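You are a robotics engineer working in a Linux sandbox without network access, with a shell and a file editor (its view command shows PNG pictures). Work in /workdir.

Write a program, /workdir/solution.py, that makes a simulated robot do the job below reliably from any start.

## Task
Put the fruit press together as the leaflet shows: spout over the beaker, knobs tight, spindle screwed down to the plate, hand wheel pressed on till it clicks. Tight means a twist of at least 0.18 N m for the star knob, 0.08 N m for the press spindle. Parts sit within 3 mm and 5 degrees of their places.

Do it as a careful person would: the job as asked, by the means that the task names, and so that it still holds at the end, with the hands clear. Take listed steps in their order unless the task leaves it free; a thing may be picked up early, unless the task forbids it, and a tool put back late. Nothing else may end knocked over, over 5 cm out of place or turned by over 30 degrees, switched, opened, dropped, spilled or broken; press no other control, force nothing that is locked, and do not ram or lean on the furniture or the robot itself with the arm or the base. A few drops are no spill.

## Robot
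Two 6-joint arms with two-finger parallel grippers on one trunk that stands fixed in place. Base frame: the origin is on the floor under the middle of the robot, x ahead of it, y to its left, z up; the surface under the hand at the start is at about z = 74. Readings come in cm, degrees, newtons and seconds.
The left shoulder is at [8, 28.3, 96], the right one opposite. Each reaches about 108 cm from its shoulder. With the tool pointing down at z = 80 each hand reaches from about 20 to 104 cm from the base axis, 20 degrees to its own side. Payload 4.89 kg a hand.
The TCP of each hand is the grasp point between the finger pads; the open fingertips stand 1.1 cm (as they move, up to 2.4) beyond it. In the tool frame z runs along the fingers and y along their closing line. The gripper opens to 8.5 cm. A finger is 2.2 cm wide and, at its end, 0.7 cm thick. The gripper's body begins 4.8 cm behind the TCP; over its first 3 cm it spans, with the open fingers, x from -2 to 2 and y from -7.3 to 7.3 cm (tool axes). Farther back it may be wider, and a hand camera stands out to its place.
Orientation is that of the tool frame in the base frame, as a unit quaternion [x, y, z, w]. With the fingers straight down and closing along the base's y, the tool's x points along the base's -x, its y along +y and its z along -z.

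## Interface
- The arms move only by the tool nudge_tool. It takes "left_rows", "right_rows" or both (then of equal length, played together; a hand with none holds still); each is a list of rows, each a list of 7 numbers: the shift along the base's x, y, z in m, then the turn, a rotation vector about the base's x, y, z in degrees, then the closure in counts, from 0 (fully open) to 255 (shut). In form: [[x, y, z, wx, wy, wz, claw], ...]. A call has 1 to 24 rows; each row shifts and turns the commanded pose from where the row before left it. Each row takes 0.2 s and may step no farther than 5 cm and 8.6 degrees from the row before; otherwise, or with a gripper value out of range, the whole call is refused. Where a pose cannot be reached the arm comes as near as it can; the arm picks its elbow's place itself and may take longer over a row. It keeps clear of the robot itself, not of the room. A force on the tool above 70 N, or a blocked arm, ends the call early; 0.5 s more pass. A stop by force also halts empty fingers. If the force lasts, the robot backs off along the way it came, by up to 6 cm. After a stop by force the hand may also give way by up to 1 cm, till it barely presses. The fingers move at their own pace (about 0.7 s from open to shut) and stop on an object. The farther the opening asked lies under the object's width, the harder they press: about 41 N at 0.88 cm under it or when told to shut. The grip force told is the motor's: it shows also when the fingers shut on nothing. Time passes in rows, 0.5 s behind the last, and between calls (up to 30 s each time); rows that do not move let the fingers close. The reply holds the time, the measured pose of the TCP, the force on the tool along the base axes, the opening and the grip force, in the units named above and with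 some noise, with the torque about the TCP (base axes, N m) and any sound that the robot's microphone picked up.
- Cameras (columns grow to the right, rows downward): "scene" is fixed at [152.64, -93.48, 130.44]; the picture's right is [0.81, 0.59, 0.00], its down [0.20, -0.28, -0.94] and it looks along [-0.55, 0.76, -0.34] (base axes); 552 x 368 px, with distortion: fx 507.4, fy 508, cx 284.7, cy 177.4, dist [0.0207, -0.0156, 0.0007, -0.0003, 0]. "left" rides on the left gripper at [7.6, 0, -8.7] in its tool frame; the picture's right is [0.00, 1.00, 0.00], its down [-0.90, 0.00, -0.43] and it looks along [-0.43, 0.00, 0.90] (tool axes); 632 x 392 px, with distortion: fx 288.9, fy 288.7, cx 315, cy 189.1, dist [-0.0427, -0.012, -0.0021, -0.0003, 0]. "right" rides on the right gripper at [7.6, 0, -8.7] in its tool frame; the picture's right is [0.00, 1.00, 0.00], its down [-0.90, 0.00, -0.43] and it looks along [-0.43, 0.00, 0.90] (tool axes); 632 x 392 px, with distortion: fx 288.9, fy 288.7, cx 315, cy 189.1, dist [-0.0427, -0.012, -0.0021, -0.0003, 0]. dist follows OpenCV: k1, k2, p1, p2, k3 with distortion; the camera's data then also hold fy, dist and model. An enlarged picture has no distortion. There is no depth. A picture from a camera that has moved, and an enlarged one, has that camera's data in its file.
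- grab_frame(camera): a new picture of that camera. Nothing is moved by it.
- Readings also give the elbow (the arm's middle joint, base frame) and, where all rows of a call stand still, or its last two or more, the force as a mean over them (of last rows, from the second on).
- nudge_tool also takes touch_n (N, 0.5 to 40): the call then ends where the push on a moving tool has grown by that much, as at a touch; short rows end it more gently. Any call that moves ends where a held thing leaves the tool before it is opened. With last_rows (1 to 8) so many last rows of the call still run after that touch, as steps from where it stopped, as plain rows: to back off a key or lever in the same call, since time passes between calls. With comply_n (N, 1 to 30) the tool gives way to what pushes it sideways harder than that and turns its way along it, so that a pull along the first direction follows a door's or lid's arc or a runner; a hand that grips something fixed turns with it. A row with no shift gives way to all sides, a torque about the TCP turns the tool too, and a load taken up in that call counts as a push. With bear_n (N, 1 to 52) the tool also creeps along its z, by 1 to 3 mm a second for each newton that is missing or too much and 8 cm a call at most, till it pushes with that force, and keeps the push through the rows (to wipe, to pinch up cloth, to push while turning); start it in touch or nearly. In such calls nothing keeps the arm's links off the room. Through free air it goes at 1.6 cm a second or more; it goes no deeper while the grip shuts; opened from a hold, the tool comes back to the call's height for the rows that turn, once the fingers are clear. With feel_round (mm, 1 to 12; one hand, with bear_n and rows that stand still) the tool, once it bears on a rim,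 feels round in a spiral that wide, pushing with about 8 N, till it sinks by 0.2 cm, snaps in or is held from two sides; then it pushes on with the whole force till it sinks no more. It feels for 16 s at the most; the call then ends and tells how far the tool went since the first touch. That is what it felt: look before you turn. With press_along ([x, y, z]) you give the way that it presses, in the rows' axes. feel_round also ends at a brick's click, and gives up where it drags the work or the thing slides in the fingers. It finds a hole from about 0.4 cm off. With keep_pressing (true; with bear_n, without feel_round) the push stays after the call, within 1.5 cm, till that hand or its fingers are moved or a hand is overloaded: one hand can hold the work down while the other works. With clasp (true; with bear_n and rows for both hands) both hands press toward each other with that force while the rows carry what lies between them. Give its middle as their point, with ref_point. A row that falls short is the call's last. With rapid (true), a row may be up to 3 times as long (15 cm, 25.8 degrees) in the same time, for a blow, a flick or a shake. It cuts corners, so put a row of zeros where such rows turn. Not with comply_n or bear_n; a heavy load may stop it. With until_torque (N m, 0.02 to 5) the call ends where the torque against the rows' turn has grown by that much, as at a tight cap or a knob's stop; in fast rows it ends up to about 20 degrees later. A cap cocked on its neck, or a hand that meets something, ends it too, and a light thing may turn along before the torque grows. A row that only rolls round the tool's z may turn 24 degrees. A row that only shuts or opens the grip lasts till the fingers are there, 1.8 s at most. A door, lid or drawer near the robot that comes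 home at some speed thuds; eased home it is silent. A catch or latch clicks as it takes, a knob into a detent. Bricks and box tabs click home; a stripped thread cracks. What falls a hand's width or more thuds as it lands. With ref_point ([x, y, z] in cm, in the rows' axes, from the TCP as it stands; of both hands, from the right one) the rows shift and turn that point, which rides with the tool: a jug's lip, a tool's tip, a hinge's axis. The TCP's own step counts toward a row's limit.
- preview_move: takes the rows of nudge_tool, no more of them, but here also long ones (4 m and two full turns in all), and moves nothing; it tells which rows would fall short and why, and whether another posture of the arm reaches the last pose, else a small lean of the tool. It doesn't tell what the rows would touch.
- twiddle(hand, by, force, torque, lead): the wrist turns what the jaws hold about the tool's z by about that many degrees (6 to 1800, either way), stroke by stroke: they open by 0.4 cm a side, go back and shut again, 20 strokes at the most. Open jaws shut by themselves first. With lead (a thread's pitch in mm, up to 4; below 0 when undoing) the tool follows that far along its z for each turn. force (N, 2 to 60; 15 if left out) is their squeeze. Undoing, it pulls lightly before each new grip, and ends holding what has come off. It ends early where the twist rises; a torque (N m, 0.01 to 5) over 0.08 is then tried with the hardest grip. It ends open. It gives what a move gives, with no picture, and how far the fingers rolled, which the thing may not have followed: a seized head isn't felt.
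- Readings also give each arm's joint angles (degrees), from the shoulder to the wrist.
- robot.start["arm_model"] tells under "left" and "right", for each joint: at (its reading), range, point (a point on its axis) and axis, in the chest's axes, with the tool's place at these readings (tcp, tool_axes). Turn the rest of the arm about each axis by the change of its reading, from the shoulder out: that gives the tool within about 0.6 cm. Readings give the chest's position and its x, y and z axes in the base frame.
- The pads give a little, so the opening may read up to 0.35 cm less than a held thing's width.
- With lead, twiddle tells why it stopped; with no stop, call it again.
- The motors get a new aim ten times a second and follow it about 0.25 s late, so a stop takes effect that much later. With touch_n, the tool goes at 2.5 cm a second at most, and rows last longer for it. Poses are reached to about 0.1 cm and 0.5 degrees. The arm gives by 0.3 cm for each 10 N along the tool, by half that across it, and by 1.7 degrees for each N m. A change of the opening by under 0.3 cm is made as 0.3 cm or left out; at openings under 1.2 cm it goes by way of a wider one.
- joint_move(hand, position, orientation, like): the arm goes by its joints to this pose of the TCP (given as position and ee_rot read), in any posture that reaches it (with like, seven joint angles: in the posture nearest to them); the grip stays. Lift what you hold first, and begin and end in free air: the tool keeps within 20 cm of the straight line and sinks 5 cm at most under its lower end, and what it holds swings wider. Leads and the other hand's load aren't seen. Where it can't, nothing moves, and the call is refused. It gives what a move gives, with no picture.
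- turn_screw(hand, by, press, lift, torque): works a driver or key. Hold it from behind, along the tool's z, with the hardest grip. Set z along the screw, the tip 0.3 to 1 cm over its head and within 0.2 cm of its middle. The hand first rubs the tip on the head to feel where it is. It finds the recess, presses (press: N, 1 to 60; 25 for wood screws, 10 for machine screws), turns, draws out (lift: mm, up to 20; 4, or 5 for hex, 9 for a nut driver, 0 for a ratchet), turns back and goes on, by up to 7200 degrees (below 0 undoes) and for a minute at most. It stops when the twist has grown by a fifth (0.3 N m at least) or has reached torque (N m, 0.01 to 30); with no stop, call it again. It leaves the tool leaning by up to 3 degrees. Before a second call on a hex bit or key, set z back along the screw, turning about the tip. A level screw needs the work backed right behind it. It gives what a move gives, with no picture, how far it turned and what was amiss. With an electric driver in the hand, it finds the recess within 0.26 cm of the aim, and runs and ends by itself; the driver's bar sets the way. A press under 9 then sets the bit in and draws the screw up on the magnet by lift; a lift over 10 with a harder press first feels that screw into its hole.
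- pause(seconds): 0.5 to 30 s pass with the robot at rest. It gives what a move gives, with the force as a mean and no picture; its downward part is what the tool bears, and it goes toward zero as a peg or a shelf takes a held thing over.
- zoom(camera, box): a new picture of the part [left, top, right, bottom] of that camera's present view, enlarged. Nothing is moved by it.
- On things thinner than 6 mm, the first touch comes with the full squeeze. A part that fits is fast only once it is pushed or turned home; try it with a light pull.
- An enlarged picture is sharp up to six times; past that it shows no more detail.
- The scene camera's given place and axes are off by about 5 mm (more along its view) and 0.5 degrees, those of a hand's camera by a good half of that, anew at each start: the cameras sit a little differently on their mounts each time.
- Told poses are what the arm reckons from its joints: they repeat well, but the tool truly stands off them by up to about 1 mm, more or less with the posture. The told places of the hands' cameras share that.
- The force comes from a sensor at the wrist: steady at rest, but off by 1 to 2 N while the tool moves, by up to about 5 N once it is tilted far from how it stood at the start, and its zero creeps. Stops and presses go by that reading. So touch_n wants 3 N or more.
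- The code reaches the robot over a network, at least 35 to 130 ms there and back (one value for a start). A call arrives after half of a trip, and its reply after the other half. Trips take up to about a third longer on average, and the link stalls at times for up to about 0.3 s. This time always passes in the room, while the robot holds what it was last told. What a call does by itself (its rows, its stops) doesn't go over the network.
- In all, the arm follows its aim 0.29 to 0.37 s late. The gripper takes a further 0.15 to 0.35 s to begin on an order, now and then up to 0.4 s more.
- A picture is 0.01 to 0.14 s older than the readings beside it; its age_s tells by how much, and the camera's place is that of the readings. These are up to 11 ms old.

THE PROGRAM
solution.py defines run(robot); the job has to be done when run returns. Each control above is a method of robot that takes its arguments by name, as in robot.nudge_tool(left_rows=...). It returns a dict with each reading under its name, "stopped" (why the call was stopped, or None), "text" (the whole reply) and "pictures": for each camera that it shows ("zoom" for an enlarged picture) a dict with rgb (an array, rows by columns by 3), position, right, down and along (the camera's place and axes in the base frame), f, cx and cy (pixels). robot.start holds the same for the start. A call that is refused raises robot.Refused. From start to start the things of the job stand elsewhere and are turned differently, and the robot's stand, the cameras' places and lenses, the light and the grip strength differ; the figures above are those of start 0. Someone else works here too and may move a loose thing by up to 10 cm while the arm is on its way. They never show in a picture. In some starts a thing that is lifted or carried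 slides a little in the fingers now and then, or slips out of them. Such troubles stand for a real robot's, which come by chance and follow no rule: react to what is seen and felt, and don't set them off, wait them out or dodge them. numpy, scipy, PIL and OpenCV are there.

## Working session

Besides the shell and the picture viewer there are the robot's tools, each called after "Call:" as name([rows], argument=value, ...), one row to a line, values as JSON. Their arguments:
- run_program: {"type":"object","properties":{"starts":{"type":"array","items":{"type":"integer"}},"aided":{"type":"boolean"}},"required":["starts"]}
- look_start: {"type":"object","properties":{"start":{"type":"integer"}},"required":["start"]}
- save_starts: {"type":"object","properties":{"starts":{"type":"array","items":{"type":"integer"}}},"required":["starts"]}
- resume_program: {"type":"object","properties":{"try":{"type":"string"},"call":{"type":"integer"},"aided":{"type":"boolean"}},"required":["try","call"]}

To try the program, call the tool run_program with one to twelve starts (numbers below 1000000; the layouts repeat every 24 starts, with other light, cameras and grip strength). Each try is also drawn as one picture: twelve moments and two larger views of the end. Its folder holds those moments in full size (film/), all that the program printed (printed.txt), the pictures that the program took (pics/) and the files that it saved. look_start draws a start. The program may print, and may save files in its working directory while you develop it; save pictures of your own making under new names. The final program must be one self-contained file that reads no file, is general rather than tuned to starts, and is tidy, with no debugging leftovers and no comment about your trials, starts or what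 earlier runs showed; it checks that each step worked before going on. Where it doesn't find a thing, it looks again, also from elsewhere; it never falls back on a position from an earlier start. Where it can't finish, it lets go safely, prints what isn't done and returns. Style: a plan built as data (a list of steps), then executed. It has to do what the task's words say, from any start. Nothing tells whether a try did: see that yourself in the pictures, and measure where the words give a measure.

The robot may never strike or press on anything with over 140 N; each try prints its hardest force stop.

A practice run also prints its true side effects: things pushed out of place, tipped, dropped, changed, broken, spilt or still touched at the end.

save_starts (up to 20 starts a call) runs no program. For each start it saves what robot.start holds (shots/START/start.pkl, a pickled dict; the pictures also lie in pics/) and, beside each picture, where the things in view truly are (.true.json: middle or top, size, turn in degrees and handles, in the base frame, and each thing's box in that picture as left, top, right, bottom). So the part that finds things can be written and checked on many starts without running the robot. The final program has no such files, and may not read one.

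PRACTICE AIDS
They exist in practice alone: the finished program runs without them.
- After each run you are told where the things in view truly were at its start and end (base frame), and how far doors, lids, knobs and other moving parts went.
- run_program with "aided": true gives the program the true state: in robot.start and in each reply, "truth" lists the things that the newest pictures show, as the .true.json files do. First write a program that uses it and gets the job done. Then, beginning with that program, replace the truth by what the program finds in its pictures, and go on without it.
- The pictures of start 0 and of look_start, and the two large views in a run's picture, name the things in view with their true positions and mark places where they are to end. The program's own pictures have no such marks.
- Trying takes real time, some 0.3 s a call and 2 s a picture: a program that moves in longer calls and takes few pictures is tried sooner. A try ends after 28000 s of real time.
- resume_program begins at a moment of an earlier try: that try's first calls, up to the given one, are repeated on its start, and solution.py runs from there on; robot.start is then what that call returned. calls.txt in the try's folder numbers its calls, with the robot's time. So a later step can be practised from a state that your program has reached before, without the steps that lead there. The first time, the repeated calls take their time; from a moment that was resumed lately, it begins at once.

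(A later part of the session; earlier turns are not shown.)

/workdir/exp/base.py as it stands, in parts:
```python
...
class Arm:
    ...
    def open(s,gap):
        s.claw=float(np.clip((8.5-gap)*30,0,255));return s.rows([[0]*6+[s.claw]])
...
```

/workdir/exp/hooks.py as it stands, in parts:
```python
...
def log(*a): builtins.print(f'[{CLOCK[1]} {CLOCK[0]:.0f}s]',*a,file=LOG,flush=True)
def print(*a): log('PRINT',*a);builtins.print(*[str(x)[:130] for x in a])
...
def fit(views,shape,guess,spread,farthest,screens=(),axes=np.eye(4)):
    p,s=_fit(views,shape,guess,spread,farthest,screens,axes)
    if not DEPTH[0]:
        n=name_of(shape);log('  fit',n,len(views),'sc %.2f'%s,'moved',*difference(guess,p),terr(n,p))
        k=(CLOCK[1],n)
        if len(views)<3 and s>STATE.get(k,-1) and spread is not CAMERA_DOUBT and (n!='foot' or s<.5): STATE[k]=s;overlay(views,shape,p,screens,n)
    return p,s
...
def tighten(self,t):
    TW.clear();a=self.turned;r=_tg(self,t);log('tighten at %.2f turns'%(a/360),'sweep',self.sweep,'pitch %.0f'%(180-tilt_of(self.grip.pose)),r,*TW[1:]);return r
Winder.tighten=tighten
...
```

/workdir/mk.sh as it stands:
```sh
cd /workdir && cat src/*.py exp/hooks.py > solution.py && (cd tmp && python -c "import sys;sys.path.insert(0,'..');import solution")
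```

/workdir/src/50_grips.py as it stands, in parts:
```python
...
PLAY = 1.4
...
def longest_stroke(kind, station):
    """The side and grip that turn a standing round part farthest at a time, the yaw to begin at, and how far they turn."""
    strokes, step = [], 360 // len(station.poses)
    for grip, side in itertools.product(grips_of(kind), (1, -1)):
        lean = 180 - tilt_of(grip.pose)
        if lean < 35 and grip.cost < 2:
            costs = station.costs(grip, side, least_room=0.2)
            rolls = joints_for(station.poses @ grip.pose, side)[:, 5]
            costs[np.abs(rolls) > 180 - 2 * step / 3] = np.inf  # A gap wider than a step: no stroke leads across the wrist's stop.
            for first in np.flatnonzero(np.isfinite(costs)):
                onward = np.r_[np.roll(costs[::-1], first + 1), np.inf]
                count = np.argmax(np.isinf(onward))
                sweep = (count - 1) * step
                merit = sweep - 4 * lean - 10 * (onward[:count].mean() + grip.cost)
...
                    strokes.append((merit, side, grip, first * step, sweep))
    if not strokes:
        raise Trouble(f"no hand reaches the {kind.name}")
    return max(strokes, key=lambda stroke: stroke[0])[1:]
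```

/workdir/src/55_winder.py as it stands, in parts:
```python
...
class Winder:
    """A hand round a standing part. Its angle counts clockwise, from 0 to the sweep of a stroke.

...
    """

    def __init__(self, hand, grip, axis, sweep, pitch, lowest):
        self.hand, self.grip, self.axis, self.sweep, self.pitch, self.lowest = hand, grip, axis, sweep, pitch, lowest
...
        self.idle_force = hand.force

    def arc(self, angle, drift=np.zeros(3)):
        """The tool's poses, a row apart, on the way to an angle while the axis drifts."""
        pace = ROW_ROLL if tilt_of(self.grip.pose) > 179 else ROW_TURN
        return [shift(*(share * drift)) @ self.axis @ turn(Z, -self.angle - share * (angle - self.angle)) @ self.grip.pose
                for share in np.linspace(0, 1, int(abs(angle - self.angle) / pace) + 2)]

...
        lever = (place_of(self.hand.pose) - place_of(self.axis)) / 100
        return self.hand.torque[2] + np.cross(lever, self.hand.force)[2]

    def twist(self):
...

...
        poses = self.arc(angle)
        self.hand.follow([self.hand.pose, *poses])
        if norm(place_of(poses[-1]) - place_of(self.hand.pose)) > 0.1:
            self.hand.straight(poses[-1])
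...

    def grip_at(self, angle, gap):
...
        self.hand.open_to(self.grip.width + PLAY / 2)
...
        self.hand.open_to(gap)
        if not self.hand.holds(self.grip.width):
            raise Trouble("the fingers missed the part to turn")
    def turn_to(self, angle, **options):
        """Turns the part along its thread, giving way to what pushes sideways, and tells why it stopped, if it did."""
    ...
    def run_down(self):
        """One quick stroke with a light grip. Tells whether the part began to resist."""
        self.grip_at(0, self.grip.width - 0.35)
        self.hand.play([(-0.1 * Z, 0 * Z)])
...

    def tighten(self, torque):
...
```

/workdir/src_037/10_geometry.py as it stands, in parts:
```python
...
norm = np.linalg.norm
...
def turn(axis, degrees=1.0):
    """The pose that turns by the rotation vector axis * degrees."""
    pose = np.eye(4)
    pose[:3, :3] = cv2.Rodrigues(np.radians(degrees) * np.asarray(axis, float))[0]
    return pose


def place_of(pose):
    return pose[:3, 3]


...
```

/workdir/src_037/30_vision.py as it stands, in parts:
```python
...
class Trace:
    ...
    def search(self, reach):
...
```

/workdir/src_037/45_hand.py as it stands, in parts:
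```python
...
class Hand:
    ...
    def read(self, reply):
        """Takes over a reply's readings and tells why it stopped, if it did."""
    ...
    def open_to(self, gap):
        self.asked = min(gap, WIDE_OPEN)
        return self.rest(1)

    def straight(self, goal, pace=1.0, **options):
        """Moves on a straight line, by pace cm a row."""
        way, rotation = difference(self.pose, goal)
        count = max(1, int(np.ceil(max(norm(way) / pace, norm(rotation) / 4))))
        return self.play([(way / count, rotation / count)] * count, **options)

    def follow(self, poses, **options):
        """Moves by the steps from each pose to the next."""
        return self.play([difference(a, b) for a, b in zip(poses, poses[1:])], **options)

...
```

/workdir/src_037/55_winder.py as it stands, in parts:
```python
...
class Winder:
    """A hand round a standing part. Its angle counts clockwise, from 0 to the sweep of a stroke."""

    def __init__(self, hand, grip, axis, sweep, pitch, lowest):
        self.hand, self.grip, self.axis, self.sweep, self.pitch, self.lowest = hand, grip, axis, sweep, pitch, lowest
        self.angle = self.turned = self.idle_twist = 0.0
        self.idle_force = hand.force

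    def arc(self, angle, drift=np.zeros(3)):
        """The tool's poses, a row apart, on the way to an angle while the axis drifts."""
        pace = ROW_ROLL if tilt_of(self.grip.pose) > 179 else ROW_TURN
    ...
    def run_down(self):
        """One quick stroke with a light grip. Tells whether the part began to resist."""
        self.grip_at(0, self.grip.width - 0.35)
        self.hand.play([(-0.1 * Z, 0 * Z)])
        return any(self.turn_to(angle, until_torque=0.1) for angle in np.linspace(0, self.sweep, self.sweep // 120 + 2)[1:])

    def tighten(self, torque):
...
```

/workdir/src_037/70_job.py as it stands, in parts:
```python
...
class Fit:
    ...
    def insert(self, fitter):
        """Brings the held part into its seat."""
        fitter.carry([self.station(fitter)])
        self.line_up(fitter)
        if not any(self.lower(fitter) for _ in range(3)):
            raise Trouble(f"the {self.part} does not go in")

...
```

```bash
cd /workdir && cp -r src src_037 && cat src/00_head.py && python3 - <<'EOF'
def sub(path, a, b, n=1):
    s=open(path).read(); assert s.count(a)==n,(path,a,s.count(a))
    open(path,'w').write(s.replace(a,b))
W='src/55_winder.py'
sub(W,'''    """A hand round a standing part. Its angle counts clockwise, from 0 to the sweep of a stroke."""
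''','''    """A hand round a standing part. Its angle counts clockwise, from 0 to the sweep of a stroke.

    The sensor's zero changes with that angle, so it is first read over one stroke with open fingers.
    """
''')
sub(W,'''        self.angle = self.turned = self.idle_twist = 0.0
        self.idle_force = hand.force
''','''        self.angle = self.turned = 0.0
        angles = np.linspace(0, sweep, 8)
        self.idle_torque = Polynomial.fit(angles, [self.swing_to(angle) for angle in angles], 3)
        self.idle_force = hand.force
''')
sub(W,'''    def twist(self):
        """The torque, in N m, with which the part resists a clockwise turn."""
        lever = (place_of(self.hand.pose) - place_of(self.axis)) / 100
        return self.hand.torque[2] + np.cross(lever, self.hand.force)[2] - self.idle_twist

    def grip_at(self, angle, gap):
        """Lets go, swings round the part to an angle and shuts the fingers to a gap."""
        self.hand.open_to(self.grip.width + PLAY / 2)
        poses = self.arc(angle)
        self.hand.follow([self.hand.pose, *poses])
        if norm(place_of(poses[-1]) - place_of(self.hand.pose)) > 0.1:
            self.hand.straight(poses[-1])
        self.angle, self.idle_force = angle, self.hand.force
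        self.idle_twist += self.twist()
        self.hand.open_to(gap)
''','''    def torque(self):
        """The sensor's reading about the part's axis, in N m."""
        lever = (place_of(self.hand.pose) - place_of(self.axis)) / 100
        return self.hand.torque[2] + np.cross(lever, self.hand.force)[2]

    def twist(self):
        """The torque with which the part resists a clockwise turn."""
        return self.torque() - self.idle_torque(self.angle)

    def swing_to(self, angle):
        """Swings the open fingers round the part to an angle and tells the torque read there."""
        poses = self.arc(angle)
        self.hand.follow([self.hand.pose, *poses])
        if norm(place_of(poses[-1]) - place_of(self.hand.pose)) > 0.1:
            self.hand.straight(poses[-1])
        self.angle = angle
        return self.torque()

    def grip_at(self, angle, gap):
        """Lets go, swings to an angle and shuts the fingers to a gap."""
        self.hand.open_to(self.grip.width + PLAY / 2)
        self.idle_torque += self.swing_to(angle) - self.idle_torque(angle)
        self.idle_force = self.hand.force
        self.hand.open_to(gap)
''')
sub(W,'''        angles = np.linspace(0, sweep, 8)
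''','''        hand.open_to(grip.width + PLAY / 2)
        angles = np.linspace(0, sweep, 8)
''') if False else None
sub(W,'''        return any(self.turn_to(angle, until_torque=0.1) for angle in np.linspace(0, self.sweep, self.sweep // 120 + 2)[1:])
''','''        angles = np.linspace(0, self.sweep, self.sweep // 120 + 2)
        limits = 0.1 + np.maximum(np.diff(self.idle_torque(angles)), 0)
        return any(self.turn_to(angle, until_torque=float(limit)) for angle, limit in zip(angles[1:], limits))
''')
sub('src/50_grips.py','''                strokes.append((merit, side, grip, first * step, sweep))
''','''                if sweep >= 45:
                    strokes.append((merit, side, grip, first * step, sweep))
''')
sub('src/00_head.py','from numpy.linalg import','from numpy.linalg import')
s=open('src/00_head.py').read().split('\n')
i=[k for k,l in enumerate(s) if l.startswith('from numpy.linalg')][0]
s.insert(i+1,'from numpy.polynomial import Polynomial')
open('src/00_head.py','w').write('\n'.join(s))
sub('exp/hooks.py',"log('tighten at %.2f turns'%(a/360),","log('tighten at %.2f turns'%(a/360),'idle',self.idle_torque(np.linspace(0,self.sweep,5)),")
EOF
sh mk.sh && cat src/55_winder.py | head -60; grep -h "tighten at" runs/03[2-7]*/log.txt | awk '{print $8,$10,$11}' | sort | uniq -c
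```

```text
"""Puts the fruit press together in the leaflet's order.

Lengths are in cm, angles in degrees and forces in N. A pose is a 4 x 4 matrix.
"""
import itertools
from contextlib import suppress
from dataclasses import dataclass

import cv2
import numpy as np
from scipy import ndimage
from scipy.spatial.distance import cdist
from scipy.spatial.transform import Rotation


# ---------------------------------------------------------------- turning a part on its thread

class Winder:
    """A hand round a standing part. Its angle counts clockwise, from 0 to the sweep of a stroke.

    The sensor's zero changes with that angle, so it is first read over one stroke with open fingers.
    """

    def __init__(self, hand, grip, axis, sweep, pitch, lowest):
        self.hand, self.grip, self.axis, self.sweep, self.pitch, self.lowest = hand, grip, axis, sweep, pitch, lowest
        self.angle = self.turned = 0.0
        angles = np.linspace(0, sweep, 8)
        self.idle_torque = Polynomial.fit(angles, [self.swing_to(angle) for angle in angles], 3)
        self.idle_force = hand.force

    def arc(self, angle, drift=np.zeros(3)):
        """The tool's poses, a row apart, on the way to an angle while the axis drifts."""
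        pace = ROW_ROLL if tilt_of(self.grip.pose) > 179 else ROW_TURN
        return [shift(*(share * drift)) @ self.axis @ turn(Z, -self.angle - share * (angle - self.angle)) @ self.grip.pose
                for share in np.linspace(0, 1, int(abs(angle - self.angle) / pace) + 2)]

    def torque(self):
        """The sensor's reading about the part's axis, in N m."""
        lever = (place_of(self.hand.pose) - place_of(self.axis)) / 100
        return self.hand.torque[2] + np.cross(lever, self.hand.force)[2]

    def twist(self):
        """The torque with which the part resists a clockwise turn."""
        return self.torque() - self.idle_torque(self.angle)

    def swing_to(self, angle):
        """Swings the open fingers round the part to an angle and tells the torque read there."""
        poses = self.arc(angle)
        self.hand.follow([self.hand.pose, *poses])
        if norm(place_of(poses[-1]) - place_of(self.hand.pose)) > 0.1:
            self.hand.straight(poses[-1])
        self.angle = angle
        return self.torque()

    def grip_at(self, angle, gap):
        """Lets go, swings to an angle and shuts the fingers to a gap."""
        self.hand.open_to(self.grip.width + PLAY / 2)
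        self.idle_torque += self.swing_to(angle) - self.idle_torque(angle)
        self.idle_force = self.hand.force
        self.hand.open_to(gap)
        if not self.hand.holds(self.grip.width):
            raise Trouble("the fingers missed the part to turn")

    def turn_to(self, angle, **options):
        """Turns the part along its thread, giving way to what pushes sideways, and tells why it stopped, if it did."""
        sink = min(self.pitch * (angle - self.angle) / 360, self.axis[2, 3] - self.lowest)
        drift = np.r_[np.clip(0.01 * (self.hand.force - self.idle_force)[:2], -0.1, 0.1), -sink]
        poses = self.arc(angle, drift)
        stopped = self.hand.follow(poses, **options)
        if stopped:
            angle = self.angle - difference(poses[0], self.hand.pose)[1][2]
        self.turned += angle - self.angle
        self.angle, self.axis = angle, shift(*drift) @ self.axis
        return stopped
      4 150 15 False
      4 150 15 True
      2 165 15 False
      5 165 15 True
      1 315 0 False
     20 315 0 True
     10 330 0 False
     60 330 0 True
      2 75 15 False
      1 75 15 TrueTraceback (most recent call last):
  File "<stdin>", line 71, in <module>
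  File "<stdin>", line 2, in sub
AssertionError: ('src/00_head.py', 'from numpy.linalg import', 0)
```

```bash
cd /workdir && python3 - <<'EOF'
def sub(path, a, b, n=1):
    s=open(path).read(); assert s.count(a)==n,(path,a,s.count(a))
    open(path,'w').write(s.replace(a,b))
sub('src/00_head.py','import numpy as np\n','import numpy as np\nfrom numpy.polynomial import Polynomial\n')
sub('src/50_grips.py','if sweep >= 45:','if sweep >= 30:')
sub('exp/hooks.py',"log('tighten at %.2f turns'%(a/360),","log('tighten at %.2f turns'%(a/360),'idle',self.idle_torque(np.linspace(0,self.sweep,5)),")
EOF
sh mk.sh; grep "tighten at" runs/03[2-7]*/log.txt | grep "pitch 15" | cut -c1-220; grep -n "sweep" src/50_grips.py
```

```text
runs/034_start34/log.txt:[414 736s] tighten at 5.96 turns sweep 165 pitch 15 True 0.05 0.08 0.1 0.15 0.19 0.23 0.32 0.38 0.46 0.47 0.54 0.46 0.36 0.28
runs/035_start34/log.txt:[303 498s] tighten at 0.62 turns sweep 150 pitch 15 False 0.03 0.05 0.03 0.04 0.05 0.05 0.06 0.05 0.05 0.08
runs/035_start34/log.txt:[391 702s] tighten at 5.70 turns sweep 150 pitch 15 False 0.03 0.02 0.04 0.04 0.02 0.03 0.05 0.02 0.02 0.05
runs/035_start34/log.txt:[409 728s] tighten at 6.04 turns sweep 150 pitch 15 True 0.21 0.27 0.31 0.35 0.46 0.54 0.5 0.6 0.71
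runs/035_start34/log.txt:[672 1223s] tighten at 6.06 turns sweep 165 pitch 15 True 0.12 0.13 0.11 0.5 0.64 0.5
runs/035_start41/log.txt:[551 920s] tighten at 5.62 turns sweep 75 pitch 15 False 0.03 0.06 0.07 0.05 0.07 0.05 0.07 0.09 0.07 0.05
runs/035_start41/log.txt:[570 945s] tighten at 5.92 turns sweep 75 pitch 15 False 0.04 0.03 0.01 0.02 0.04 0.0 0.03 0.03 0.03 0.04
runs/035_start41/log.txt:[592 971s] tighten at 6.04 turns sweep 75 pitch 15 True 0.11 0.14 0.1 0.12 0.32 0.32 0.33 0.36 0.33 0.18 0.55 0.48 0.6 0.67
runs/035_start58/log.txt:[379 701s] tighten at 5.96 turns sweep 165 pitch 15 False 0.06 0.04 0.03 0.04 0.06 0.05 0.08 0.11 0.11 0.19
runs/035_start58/log.txt:[398 723s] tighten at 6.04 turns sweep 165 pitch 15 True 0.18 0.22 0.26 0.35 0.38 0.27 0.27 0.42 0.45 0.45 0.53
runs/036_start58/log.txt:[772 1380s] tighten at 6.14 turns sweep 150 pitch 15 True 0.14 0.15 0.63 0.57 0.47
runs/037_start82/log.txt:[438 778s] tighten at 6.01 turns sweep 165 pitch 15 True 0.09 0.07 0.24 0.37 0.37 0.41 0.42 0.54 0.49 0.57 0.78
runs/037_start82/log.txt:[636 1091s] tighten at 0.61 turns sweep 150 pitch 15 True 0.06 0.07 0.06 0.12 0.09 0.07 0.1 0.1 0.12 0.14 0.13 0.15 0.16 0.14 0.16 0.15 0.16 0.15 0.17 0.15 0.2 0.15 0.16 0.19
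runs/037_start82/log.txt:[694 1210s] tighten at 0.47 turns sweep 150 pitch 15 False -0.01 -0.0 -0.0 0.04 0.03 0.03 0.03 0.06 0.05 0.05
runs/037_start82/log.txt:[753 1271s] tighten at 0.71 turns sweep 150 pitch 15 False 0.01 0.03 0.04 0.07 0.05 0.05 0.04 0.07 0.08 0.08 0.08 0.07 0.1 0.12 0.14 0.11 0.1 0.13 0.14 0.12 0.11 0.14 0.15 0.14 0.16 0.15 0.15 0.1
runs/037_start82/log.txt:[847 1449s] tighten at 4.66 turns sweep 150 pitch 15 True 0.03 0.06 0.08 0.08 0.05 0.07 0.11 0.09 0.09 0.12 0.12 0.12 0.12 0.12 0.13 0.15 0.11 0.16 0.15 0.14 0.15 0.17 0.16 0.15 0.15 0.16 0.17 0.
runs/037_start82/log.txt:[898 1530s] tighten at 1.06 turns sweep 165 pitch 15 False -0.04 -0.05 -0.02 -0.0 0.02 0.02 -0.0 0.03 -0.01 0.04
runs/037_start82/log.txt:[916 1552s] tighten at 1.26 turns sweep 165 pitch 15 True 0.06 0.06 0.13 0.12 0.18 0.18 0.22 0.19 0.33 0.36
144:                sweep = (count - 1) * step
145:                merit = sweep - 4 * lean - 10 * (onward[:count].mean() + grip.cost)
146:                if sweep >= 30:
147:                    strokes.append((merit, side, grip, first * step, sweep))
```

Call:
resume_program(try="037_start82", call=328)

```text
start 82: the program ran to its end; ended at 1426 s after 486 calls; force stops 0; side effects: none; picture: runs/038_start82/film.png
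truly, at the start (base frame, cm): fruit press foot middle [88.3, -4.8, 82.2], turned 87.0 degrees; juice beaker middle [102.2, 30.8, 76.5], turned 50.0 degrees; juice pan middle [80.8, -32.8, 76.2], turned 142.0 degrees; press basket middle [101.7, -28.9, 78.3], turned -167.0 degrees; pressing plate middle [83.5, 15.5, 76.4], turned 90.0 degrees; cross beam middle [75.2, 21.0, 76.3], turned 90.0 degrees; star knob middle [92.5, 13.8, 75.8], turned 90.0 degrees; star knob middle [110.0, 24.4, 75.0], turned 11.0 degrees; press spindle middle [92.0, 21.0, 78.9], turned 90.0 degrees; hand wheel middle [89.0, 31.9, 76.2], turned -147.0 degrees; fruit press leaflet middle [58.4, 1.4, 87.3], turned 85.0 degrees; press beam board middle [88.0, 21.0, 75.6], turned 90.0 degrees
truly, at the end (base frame, cm): fruit press foot middle [88.4, -4.7, 82.2], turned 87.0 degrees; juice beaker middle [95.0, -5.0, 76.9], turned -43.0 degrees; juice pan middle [86.8, -4.7, 79.6], turned 86.0 degrees; press basket middle [85.1, -4.7, 82.9], turned 166.0 degrees; pressing plate middle [85.1, -4.7, 85.6], turned 78.0 degrees; cross beam middle [85.1, -4.6, 88.7], turned 87.0 degrees; star knob middle [85.5, 3.9, 90.4], turned 108.0 degrees; star knob middle [84.7, -13.1, 90.4], turned -79.0 degrees; press spindle middle [85.1, -4.6, 91.3], turned 86.0 degrees; hand wheel middle [85.1, -4.6, 95.7], turned -180.0 degrees; press beam board middle [88.0, 21.0, 75.6], turned 90.0 degrees; press basket board middle [88.0, -25.5, 74.4], turned 90.0 degrees
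truly, parts that move: kitchen scale tare button slides from 0 (shut) to 2 (open) mm: -0 at the start, -0 to -0 on the way, -0 at the end
The fruit press is put together.
```

```bash
cd /workdir; grep "=====\|PRINT\|tighten\|undo" runs/038_start82/log.txt | cut -c1-260; sed -n 1113,1200p runs/037_start82/log.txt | grep -v "fit foot" | cut -c1-170
```

```text
[331 536s] ===== screw the first knob tight real 604 cpu 1
[447 784s] tighten at 6.00 turns idle [-0.02  0.01  0.01  0.    0.01] sweep 165 pitch 15 True 0.15 0.28 0.38 0.46 0.52 0.51 0.47 0.48 0.59
[453 790s] ===== fit the second knob real 1149 cpu 3
[530 904s] ===== screw the second knob tight real 1354 cpu 10
[616 1052s] tighten at 6.03 turns idle [-0.01 -0.02 -0.02 -0.01 -0.01] sweep 330 pitch 0 True 0.46 0.39 0.29 0.12 0.26 0.47 0.38 0.63 0.63
[622 1058s] ===== fit the spindle real 1693 cpu 12
[648 1094s] ===== screw the spindle tight real 1755 cpu 15
[769 1351s] tighten at 6.02 turns idle [-0.08  0.02  0.05  0.04  0.01] sweep 150 pitch 15 True 0.37 0.45 0.62
[775 1357s] ===== fit the wheel real 2196 cpu 17
[801 1395s] ===== press the wheel on till it clicks real 2252 cpu 20
[812 1419s] ===== take the hands clear real 2284 cpu 21
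[814 1426s] PRINT The fruit press is put together.
[922 1558s] ===== fit the wheel real 2944 cpu 133
[922 1558s] fetch wheel 
[922 1558s] pick wheel cost 2.9 side 1 pitch 15 w 2.56 gc 0.0 
[924 1561s]   . r 11  [ 85.2  -37.93 114.64] g 8.52 0 F [-0.3 -1.6  0.2] M [ 0.2  -0.01 -0.04] q 25.7 -113.2
[926 1567s]   . l 22  [87.28 31.6  83.2 ] g 3.96 0 F [0.3 0.9 0.3] M [-0.11  0.05  0.  ] q 73.1 11.6
[927 1567s]   fit wheel 1 sc 0.79 moved [-0.02  0.03 -0.01] [ 0.02  0.26 -0.16] 
[928 1570s]   . l 5 {'touch_n': 4} [88.57 31.82 78.44] g 3.96 0 F [-0.3  0.7  0.2] M [-0.08 -0.03 -0.02] q 71.1 10.9
[929 1572s]   . l 1  [88.54 31.82 78.59] g 2.59 48 F [-1.1  0.2  2.8] M [-0.03 -0.05 -0.03] q 71.1 10.9
[930 1574s]   . l 4 {'touch_n': 12} [88.52 31.82 82.41] g 2.59 48 F [ 0.3  0.4 -1.1] M [-0.04  0.02  0.  ] q 70.4 10.9
[930 1574s] carry 
[932 1577s]   . l 16  [ 89.67  18.3  101.57] g 0.0 39 F [ 0.2  1.3 -0.2] M [-0.17  0.01 -0.03] q 46.4 9.8 heard: thud stopped in row 9 (left hand): the held thing left th
[932 1577s] PRINT fit the wheel: the left hand did not arrive (stopped in row 9 (left hand): the held thing left the tool; the commanded pose is now the measured one)
[933 1578s] ===== fit the wheel real 2972 cpu 133
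[934 1579s]   . l 4  [ 89.67  18.25 101.58] g 0.0 39 F [-0.3  1.7 -0.5] M [-0.22 -0.07 -0.05] q 46.4 9.8
[934 1579s] fetch wheel 
[934 1579s] take_stock 
[936 1584s]   . l 14  [ 67.95  35.31 124.51] g 8.47 0 F [0.6 0.  0. ] M [ 0.01  0.09 -0.01] q 53.8 -99.6
[938 1590s]   . l 24  [ 67.99  10.8  124.4 ] g 8.47 0 F [-1.2  0.8 -1. ] M [-0.09 -0.16 -0.02] q 25.7 108.6
[939 1591s]   . l 1  [ 67.99  10.79 124.4 ] g 8.47 0 F [-0.9  0.6 -0.8] M [-0.07 -0.12 -0.01] q 25.7 108.6
[943 1597s]   . l 24  [ 68.01  35.36 124.46] g 8.47 0 F [ 1.6 -0.8  0.3] M [ 0.11  0.21 -0.02] q 53.0 -99.6
[944 1598s]   . l 1  [ 68.03  35.36 124.47] g 8.47 0 F [ 1.5 -0.5 -0.2] M [ 0.06  0.2  -0.03] q 53.0 -99.5
[948 1604s]   . r 24  [ 69.49 -12.34 123.11] g 8.52 0 F [-1.  -1.3 -0.5] M [ 0.17 -0.14  0.03] q 26.0 90.8
[949 1605s]   . r 3  [ 67.91 -10.69 124.47] g 8.52 0 F [ 0.7 -0.7 -0.4] M [0.09 0.09 0.02] q 25.5 108.6
[953 1611s]   . r 24  [ 68.07 -35.32 124.37] g 8.52 0 F [-0.2 -0.7 -0.7] M [ 0.11 -0.02  0.02] q 53.5 -99.6
[954 1612s]   . r 1  [ 68.07 -35.3  124.38] g 8.52 0 F [-0.3 -0.7 -1. ] M [ 0.11 -0.04  0.  ] q 53.5 -99.4
[956 1612s]   fit wide board 8 sc 0.77 moved [-0.01  0.02 -0.04] [ 0.24  0.69 -0.02] 
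[956 1612s]   fit narrow board 8 sc 0.71 moved [-0.    0.17 -0.05] [0.23 0.64 0.01] 
[956 1612s]   fit leaflet 8 sc 0.61 moved [-0.15  0.02 -0.05] [-0.    0.   -0.28] 
[956 1612s]   fit leaflet 8 sc 0.57 moved [-0.14 -0.1   0.01] [0.   0.   0.46] 
[956 1612s]   fit leaflet 8 sc 0.47 moved [-0.06  0.16 -0.02] [-0.    0.01 -0.53] 
[956 1612s]   fit leaflet 8 sc 0.42 moved [-0.06 -0.11 -0.  ] [0.   0.   0.28] 
[956 1612s]   fit leaflet 8 sc 0.41 moved [-0.2   0.09  0.  ] [ 0.    0.   -0.41] 
[956 1612s]   fit leaflet 8 sc 0.43 moved [0.08 0.08 0.  ] [0.   0.   0.93] 
[956 1612s] inspect wheel 
[956 1612s] look_round  wheel    
[958 1622s]   . r 8  [ 85.2  -37.98 114.55] g 8.52 0 F [ 0.2 -1.8 -0.3] M [0.25 0.03 0.01] q 24.4 -113.9
[960 1625s]   . l 13  [88.42 21.68 93.95] g 8.47 0 F [-0.7  0.3 -0.6] M [-0.02 -0.09  0.  ] q 46.2 -66.8
[963 1628s]   . l 6  [83.54 15.01 89.97] g 8.47 0 F [-1.   1.2 -0.2] M [-0.06 -0.15 -0.11] q 65.7 -39.4
[964 1628s]   settle wheel sc 0.85 [89.99 24.91 75.87] y10.9 t20.3 
[964 1628s] pick wheel cost 2.6 side 1 pitch 15 w 2.56 gc 0.0 
[966 1638s]   . l 24  [89.25 26.09 84.3 ] g 4.01 0 F [0.1 0.5 0.5] M [-0.07  0.03 -0.01] q 55.0 101.6
[967 1639s]   . l 1  [89.26 26.1  84.3 ] g 4.01 0 F [0.1 0.5 0.6] M [-0.05  0.03  0.  ] q 55.0 101.6
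[968 1639s]   fit wheel 1 sc 0.85 moved [0.02 0.07 0.01] [-0.06  0.02 -0.58] 
[969 1642s]   . l 5 {'touch_n': 4} [89.61 25.64 79.45] g 4.01 0 F [-0.6  1.8  0.9] M [-0.18  0.    0.  ] q 55.6 101.9
[970 1644s]   . l 1  [89.61 25.68 79.59] g 2.57 48 F [-1.3  2.1  4.4] M [-0.25 -0.02 -0.03] q 55.5 101.8
[971 1646s]   . l 4 {'touch_n': 12} [89.59 25.68 82.65] g 0.0 38 F [ 0.1  1.3 -0.2] M [-0.17  0.03 -0.01] q 54.4 101.8 stopped in row 4 (left hand): the held thing left t
[971 1646s] PRINT fit the wheel: the wheel left the fingers
[972 1647s] ===== fit the wheel real 3064 cpu 146
[973 1648s]   . l 4  [89.58 25.68 82.65] g 0.0 38 F [-0.1  1.1 -0.6] M [-0.15 -0.01  0.  ] q 54.4 101.8
[974 1649s]   . l 1  [89.58 25.68 82.65] g 0.0 38 F [-0.1  0.9 -0.5] M [-0.12 -0.01  0.  ] q 54.4 101.8
[975 1650s]   . l 1 {'touch_n': 12} [89.54 25.68 83.64] g 0.0 38 F [-0.3  0.1 -0.8] M [-0.01 -0.04  0.01] q 54.0 101.8
[975 1650s] fetch wheel 
[975 1650s] take_stock 
[977 1656s]   . l 24  [ 70.61  34.88 122.  ] g 8.52 0 F [-0.1 -0.2 -0.7] M [0.01 0.02 0.  ] q 52.7 -82.6
[978 1657s]   . l 3  [ 68.06  35.23 124.44] g 8.52 0 F [-0.2  0.6 -0.8] M [-0.09 -0.02  0.01] q 53.2 -99.2
[980 1663s]   . l 24  [ 68.03  10.75 124.34] g 8.52 0 F [-0.4  0.6 -0.3] M [-0.09 -0.05  0.  ] q 25.7 108.4
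[981 1664s]   . l 1  [ 68.01  10.76 124.37] g 8.52 0 F [-0.2  1.  -0.4] M [-0.13 -0.01  0.  ] q 25.7 108.2
[985 1670s]   . l 24  [ 67.93  35.28 124.5 ] g 8.52 0 F [ 0.8 -0.1 -0.4] M [ 0.01  0.12 -0.01] q 53.2 -99.4
[986 1671s]   . l 1  [ 67.92  35.26 124.49] g 8.52 0 F [ 0.6 -0.1 -0.6] M [ 0.    0.1  -0.01] q 53.2 -99.3
[990 1677s]   . r 24  [ 69.62 -12.29 123.08] g 8.52 0 F [-0.3 -0.9 -0.2] M [ 0.12 -0.05  0.02] q 24.3 91.0
[991 1678s]   . r 3  [ 67.97 -10.64 124.45] g 8.52 0 F [ 0.1 -1.1 -0.1] M [0.14 0.02 0.03] q 24.8 108.6
[995 1684s]   . r 24  [ 67.99 -35.33 124.48] g 8.52 0 F [-0.7 -0.8  0.2] M [ 0.1  -0.07 -0.01] q 53.5 -99.6
[996 1685s]   . r 1  [ 67.99 -35.34 124.48] g 8.52 0 F [-0.6 -0.6 -0.6] M [ 0.09 -0.06 -0.01] q 53.3 -99.5
[998 1685s]   fit wide board 8 sc 0.80 moved [ 0.02 -0.01 -0.06] [ 0.19  0.63 -0.06] 
[998 1685s]   fit narrow board 8 sc 0.71 moved [-0.    0.14 -0.04] [ 0.19  0.69 -0.  ] 
[998 1685s]   fit leaflet 8 sc 0.59 moved [-0.12  0.07 -0.02] [-0.    0.   -0.29] 
[998 1685s]   fit leaflet 8 sc 0.59 moved [-0.19 -0.07 -0.01] [0.   0.   0.37] 
[998 1685s]   fit leaflet 8 sc 0.48 moved [-0.05  0.15 -0.02] [-0.    0.01 -0.61] 
[998 1685s]   fit leaflet 8 sc 0.40 moved [-0.04 -0.09  0.04] [-0.   -0.    0.62] 
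[998 1685s]   fit leaflet 8 sc 0.41 moved [-0.19  0.06  0.01] [ 0.    0.   -0.45] 
[998 1685s]   fit leaflet 8 sc 0.42 moved [0.08 0.06 0.01] [0.   0.   0.92] 
[998 1685s] inspect wheel 
[998 1685s] look_round  wheel    
[1000 1695s]   . r 8  [ 85.17 -38.   114.63] g 8.52 0 F [-1.3 -2.1  0.5] M [ 0.2  -0.12 -0.14] q 25.0 -113.9
[1002 1698s]   . l 13  [88.12 22.54 93.99] g 8.52 0 F [-0.6  0.7 -0.3] M [-0.08 -0.08 -0.01] q 47.8 -67.3
[1005 1700s]   . l 6  [83.1  15.79 89.88] g 8.52 0 F [-0.9  1.8 -0.3] M [-0.13 -0.11 -0.13] q 67.2 -39.4
[1006 1700s]   settle wheel sc 0.86 [89.88 25.54 75.75] y5.4 t18.1 
[1006 1700s] pick wheel cost 3.0 side 1 pitch 15 w 2.56 gc 0.0 
[1008 1710s]   . l 20  [88.09 26.75 84.02] g 3.96 0 F [-0.8  1.3 -0.4] M [-0.17 -0.12 -0.02] q 70.2 56.0
[1009 1710s]   fit wheel 1 sc 0.85 moved [ 0.    0.01 -0.  ] [-0.18  0.02 -0.92] 
[1010 1713s]   . l 5 {'touch_n': 4} [89.21 26.23 79.26] g 3.96 0 F [-0.2  0.3  0.7] M [-0.02  0.02  0.01] q 68.5 56.3
[1011 1714s]   . l 1  [89.22 26.24 79.3 ] g 2.69 48 F [0.4 0.6 1.5] M [-0.08  0.01  0.  ] q 68.6 56.3
[1012 1717s]   . l 4 {'touch_n': 12} [89.27 26.26 83.28] g 2.69 48 F [-0.2  0.7 -1. ] M [-0.08 -0.05  0.  ] q 67.6 56.3
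[1012 1717s] carry 
[1014 1720s]   . l 13  [ 84.77  -4.54 101.98] g 2.59 48 F [-0.8  1.   0.5] M [-0.12 -0.06 -0.02] q 26.3 7.6
[1015 1721s]   . l 1  [ 84.78  -4.52 101.98] g 2.59 48 F [-0.6  1.2  0.1] M [-0.14 -0.05 -0.03] q 26.3 7.6
```

```bash
cd /workdir && for r in 038_start82 037_start82 035_start34 037_start63; do echo == $r; awk '/===== fit the second knob/,/===== screw the second/' runs/$r/log.txt | grep "pick\|hold\|dab\|fit knob\|lower" | cut -c1-110 | awk '/dab/{printf "%s ", $4; next} {print}'; done
```

```text
== 038_start82
[453 790s] pick second knob cost 23.5 side 1 pitch 45 w 3.5 gc 1.5 
[457 802s]   fit knob 1 sc 0.86 moved [ 0.    0.09 -0.01] [-0.   -0.01  0.15] 
[466 821s]   fit knob 2 sc 0.65 moved [ 0.06 -0.02  0.04] [-0.12 -0.    0.07] 
[466 821s]   fit knob 2 sc 0.75 moved [ 0.12 -0.12  0.07] [-3.47 -1.93  0.34] 
[466 821s]   fit knob 2 sc 0.52 moved [-0.01  0.11 -0.07] [-2.56 -2.28 -0.2 ] 
[466 821s]   fit knob 2 sc 0.34 moved [-0.03  0.08 -0.19] [-2.94  0.74 -0.16] 
[466 821s]   fit knob 2 sc 0.75 moved [-0.04  0.15 -0.35] [-6.81 -3.84  0.34] 
[466 821s] hold knob t4.1  foot 
[468 825s] lower 
[471 826s]   fit knob 2 sc 0.72 moved [ 0.   -0.01  0.05] [ 0.02  0.   -0.01] 
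[471 826s]   fit knob 2 sc 0.74 moved [-0.02  0.04  0.04] [1.44 0.82 0.06] 
[471 826s]   fit knob 2 sc 0.74 moved [-0.02  0.04  0.04] [1.44 0.82 0.06] 
[471 826s]   fit knob 2 sc 0.51 moved [0.07 0.01 0.03] [-0.25 -1.83  6.31] 
[471 826s]   fit knob 2 sc 0.72 moved [-0.06  0.1   0.03] [3.95 2.22 0.  ] 
[471 826s] hold knob t0.2  foot 
0.39 0.38 0.39 0.39 0.39 0.22 0.21 0.38 0.42 0.42 0.43 0.42 0.39 0.37 0.34 0.08 [523 896s]   fit knob 2 sc 0.59 moved [ 0.03 -0.08  0.01] [-0.07 -0.03  4.96] 
[523 896s]   fit knob 2 sc 0.63 moved [ 0.11 -0.01 -0.06] [ 3.86 -3.35  9.33] 
[529 902s]   fit knob 2 sc 0.86 moved [ 0.05 -0.05  0.02] [-0.01  0.03 -2.6 ] 
[529 902s]   fit knob 2 sc 0.88 moved [ 0.01 -0.08  0.04] [-1.27  1.36 -3.64] 
== 037_start82
[444 783s] pick second knob cost 23.5 side 1 pitch 45 w 3.5 gc 1.5 
[448 795s]   fit knob 1 sc 0.84 moved [ 0.01  0.04 -0.01] [ 0.   -0.01  0.17] 
[458 816s]   fit knob 2 sc 0.68 moved [ 0.    0.07 -0.07] [-0.13  0.01  0.09] 
[458 816s]   fit knob 2 sc 0.79 moved [ 0.05 -0.04 -0.03] [-3.7  -1.76  0.15] 
[458 816s]   fit knob 2 sc 0.37 moved [-0.03  0.13 -0.27] [-4.19 -1.27  4.13] 
[458 816s]   fit knob 2 sc 0.60 moved [-0.02  0.14 -0.12] [-5.97 -3.97  0.1 ] 
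[458 816s]   fit knob 2 sc 0.54 moved [ 0.14 -0.17  0.07] [-6.11 -3.88 -3.28] 
[458 816s] hold knob t3.9  foot 
[460 820s] lower 
[463 820s]   fit knob 2 sc 0.74 moved [-0.02 -0.02  0.03] [ 0.01 -0.05 -0.04] 
[463 820s]   fit knob 2 sc 0.74 moved [-0.01  0.02  0.01] [ 1.33 -0.14 -0.12] 
[463 820s]   fit knob 2 sc 0.74 moved [-0.01  0.02  0.01] [ 1.33 -0.14 -0.12] 
[463 820s]   fit knob 2 sc 0.54 moved [ 0.08 -0.06  0.01] [-1.6  -2.43  6.03] 
[463 820s]   fit knob 2 sc 0.52 moved [-0.02  0.11  0.  ] [4.04 1.33 5.89] 
[463 820s] hold knob t0.2  foot 
0.37 0.15 [473 833s]   fit knob 2 sc 0.70 moved [-0.05 -0.05  0.  ] [-0.05 -0.03 -0.11] 
[473 833s]   fit knob 2 sc 0.67 moved [-0.    0.07 -0.07] [ 5.61 -1.68 -0.11] 
== 035_start34
[415 734s] pick second knob cost 23.1 side 1 pitch 45 w 3.5 gc 3.0 
[419 747s]   fit knob 1 sc 0.80 moved [ 0.01  0.02 -0.01] [ 0.   -0.01 -0.01] 
[428 765s]   fit knob 2 sc 0.71 moved [-0.08  0.02  0.04] [-0.07 -0.09 -0.01] 
[428 765s]   fit knob 2 sc 0.77 moved [-0.03 -0.04  0.07] [-2.19 -1.97  0.19] 
[428 765s]   fit knob 2 sc 0.73 moved [ 0.14 -0.3   0.2 ] [-6.14 -5.1   0.2 ] 
[428 765s]   fit knob 2 sc 0.62 moved [ 0.13 -0.26  0.13] [-2.45 -3.13 -3.02] 
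[428 765s]   fit knob 2 sc 0.75 moved [-0.11  0.08 -0.07] [-2.21 -1.9  -4.27] 
[428 765s] hold knob t3.3  foot 
[430 769s] lower 
[433 770s]   fit knob 2 sc 0.74 moved [ 0.03 -0.01  0.05] [ 0.01 -0.07 -0.07] 
[433 770s]   fit knob 2 sc 0.72 moved [0.04 0.   0.04] [ 0.31 -0.41 -0.36] 
[433 770s]   fit knob 2 sc 0.72 moved [0.04 0.   0.04] [ 0.31 -0.41 -0.36] 
[433 770s]   fit knob 2 sc 0.74 moved [-0.02  0.07  0.03] [ 2.66  1.3  -0.11] 
[433 770s]   fit knob 2 sc 0.69 moved [ 0.12 -0.09 -0.12] [-5.9  -5.28 -0.09] 
[433 770s] hold knob t0.1  foot 
0.41 0.39 0.39 0.42 0.39 0.15 [455 800s]   fit knob 2 sc 0.63 moved [-0.05 -0.19  0.02] [-0.03 -0.05  1.14] 
[455 800s]   fit knob 2 sc 0.67 moved [-0.01 -0.23  0.03] [-1.94 -2.09  0.56] 
== 037_start63
[350 556s] pick second knob cost 11.4 side 1 pitch 38 w 3.5 gc 1.5 
[354 563s]   fit knob 1 sc 0.80 moved [ 0.02 -0.   -0.03] [ 0.05  0.08 -0.17] 
[362 574s]   fit knob 2 sc 0.50 moved [0.09 0.   0.06] [ 0.08  0.05 -0.11] 
[362 574s]   fit knob 2 sc 0.53 moved [0.07 0.01 0.06] [-0.11  1.11 -1.45] 
[362 574s]   fit knob 2 sc 0.55 moved [-0.08  0.06 -0.06] [ 0.03  0.95 -1.61] 
[362 574s]   fit knob 2 sc 0.52 moved [ 0.23 -0.04 -0.08] [-3.34 -9.71 -1.29] 
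[362 574s]   fit knob 2 sc 0.29 moved [ 0.11  0.05 -0.1 ] [ 1.55  0.27 -0.56] 
[362 574s] hold knob t0.3  foot 
[364 578s] lower 
[367 579s]   fit knob 2 sc 0.41 moved [-0.06 -0.04 -0.02] [ 0.23 -0.04 -0.27] 
[367 579s]   fit knob 2 sc 0.45 moved [-0.06  0.03 -0.01] [ 1.91 -0.16 -0.77] 
[367 579s]   fit knob 2 sc 0.45 moved [-0.06  0.03 -0.01] [ 1.91 -0.16 -0.77] 
[367 579s]   fit knob 2 sc 0.45 moved [-0.09  0.08  0.07] [ 0.58 -2.07 -2.33] 
[367 579s]   fit knob 2 sc 0.48 moved [0.02 0.03 0.04] [-0.2 -5.4 -1.1] 
[367 579s] hold knob t3.3  foot 
[371 582s]   fit knob 2 sc 0.46 moved [ 0.06 -0.07 -0.04] [ 0.08 -0.1  -0.11] 
[371 582s]   fit knob 2 sc 0.50 moved [ 0.14 -0.09 -0.03] [ 0.18 -3.06 -0.32] 
[371 582s]   fit knob 2 sc 0.50 moved [ 0.14 -0.09 -0.03] [ 0.18 -3.06 -0.32] 
[371 582s]   fit knob 2 sc 0.51 moved [ 0.04 -0.07 -0.04] [ 1.22  0.52 -0.38] 
[371 582s]   fit knob 2 sc 0.50 moved [ 0.23 -0.11 -0.03] [-0.85 -6.55 -0.24] 
[371 582s] hold knob t3.2  foot 
[375 585s]   fit knob 2 sc 0.53 moved [0.03 0.   0.01] [ 0.06  0.03 -0.06] 
[375 585s]   fit knob 2 sc 0.53 moved [0.01 0.02 0.01] [ 0.37  0.72 -0.33] 
[375 585s]   fit knob 2 sc 0.53 moved [0.01 0.02 0.01] [ 0.37  0.72 -0.33] 
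[375 585s]   fit knob 2 sc 0.57 moved [0.13 0.   0.02] [-1.44 -2.54  0.94] 
[375 585s]   fit knob 2 sc 0.57 moved [ 0.23 -0.02  0.02] [-2.44 -6.18  1.12] 
[375 585s] hold knob t0.2  foot 
0.31 0.05 [385 597s]   fit knob 2 sc 0.72 moved [0.01 0.06 0.  ] [-0.11  0.03 -2.04] 
[385 597s]   fit knob 2 sc 0.76 moved [-0.    0.02  0.  ] [-1.72  0.56 -3.46] 
```

```bash
cd /workdir && python3 - <<'EOF'
import glob,re,numpy as np
acc=[];rej=[]
for f in sorted(glob.glob('runs/0[23]*/log.txt')):
    if int(f[5:8])<24: continue
    step='';H=[]
    for l in open(f):
        if '=====' in l: step=l
        if 'knob' not in step or 'fit the' not in step: continue
        m=re.search(r'\] dab (\S+)',l)
        if m:
            H.append(float(m[1]))
            if len(H)>1: (acc if max(H)-H[-1]>0.18 else rej).append(round(max(H)-H[-1],2))
        elif '] lower' in l: H=[]
print(sorted(acc));print(sorted(rej)[-40:],len(rej))
EOF
```

```text
[0.18, 0.18, 0.2, 0.22, 0.22, 0.22, 0.23, 0.23, 0.23, 0.23, 0.24, 0.24, 0.24, 0.24, 0.24, 0.24, 0.24, 0.24, 0.24, 0.25, 0.25, 0.25, 0.25, 0.25, 0.25, 0.25, 0.25, 0.25, 0.25, 0.25, 0.26, 0.26, 0.26, 0.26, 0.26, 0.26, 0.26, 0.26, 0.26, 0.26, 0.26, 0.26, 0.26, 0.26, 0.26, 0.27, 0.27, 0.27, 0.27, 0.27, 0.27, 0.27, 0.27, 0.27, 0.27, 0.27, 0.27, 0.27, 0.27, 0.27, 0.28, 0.28, 0.28, 0.28, 0.28, 0.28, 0.28, 0.28, 0.28, 0.28, 0.28, 0.28, 0.29, 0.29, 0.29, 0.29, 0.29, 0.29, 0.29, 0.29, 0.3, 0.3, 0.3, 0.3, 0.3, 0.3, 0.3, 0.31, 0.31, 0.31, 0.32, 0.32, 0.32, 0.32, 0.33, 0.34, 0.34, 0.35, 0.37]
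[0.03, 0.03, 0.03, 0.03, 0.03, 0.04, 0.04, 0.04, 0.05, 0.05, 0.05, 0.05, 0.06, 0.06, 0.06, 0.07, 0.07, 0.07, 0.08, 0.08, 0.08, 0.09, 0.09, 0.09, 0.09, 0.09, 0.09, 0.09, 0.09, 0.1, 0.1, 0.1, 0.1, 0.1, 0.1, 0.11, 0.13, 0.15, 0.17, 0.17] 115
```

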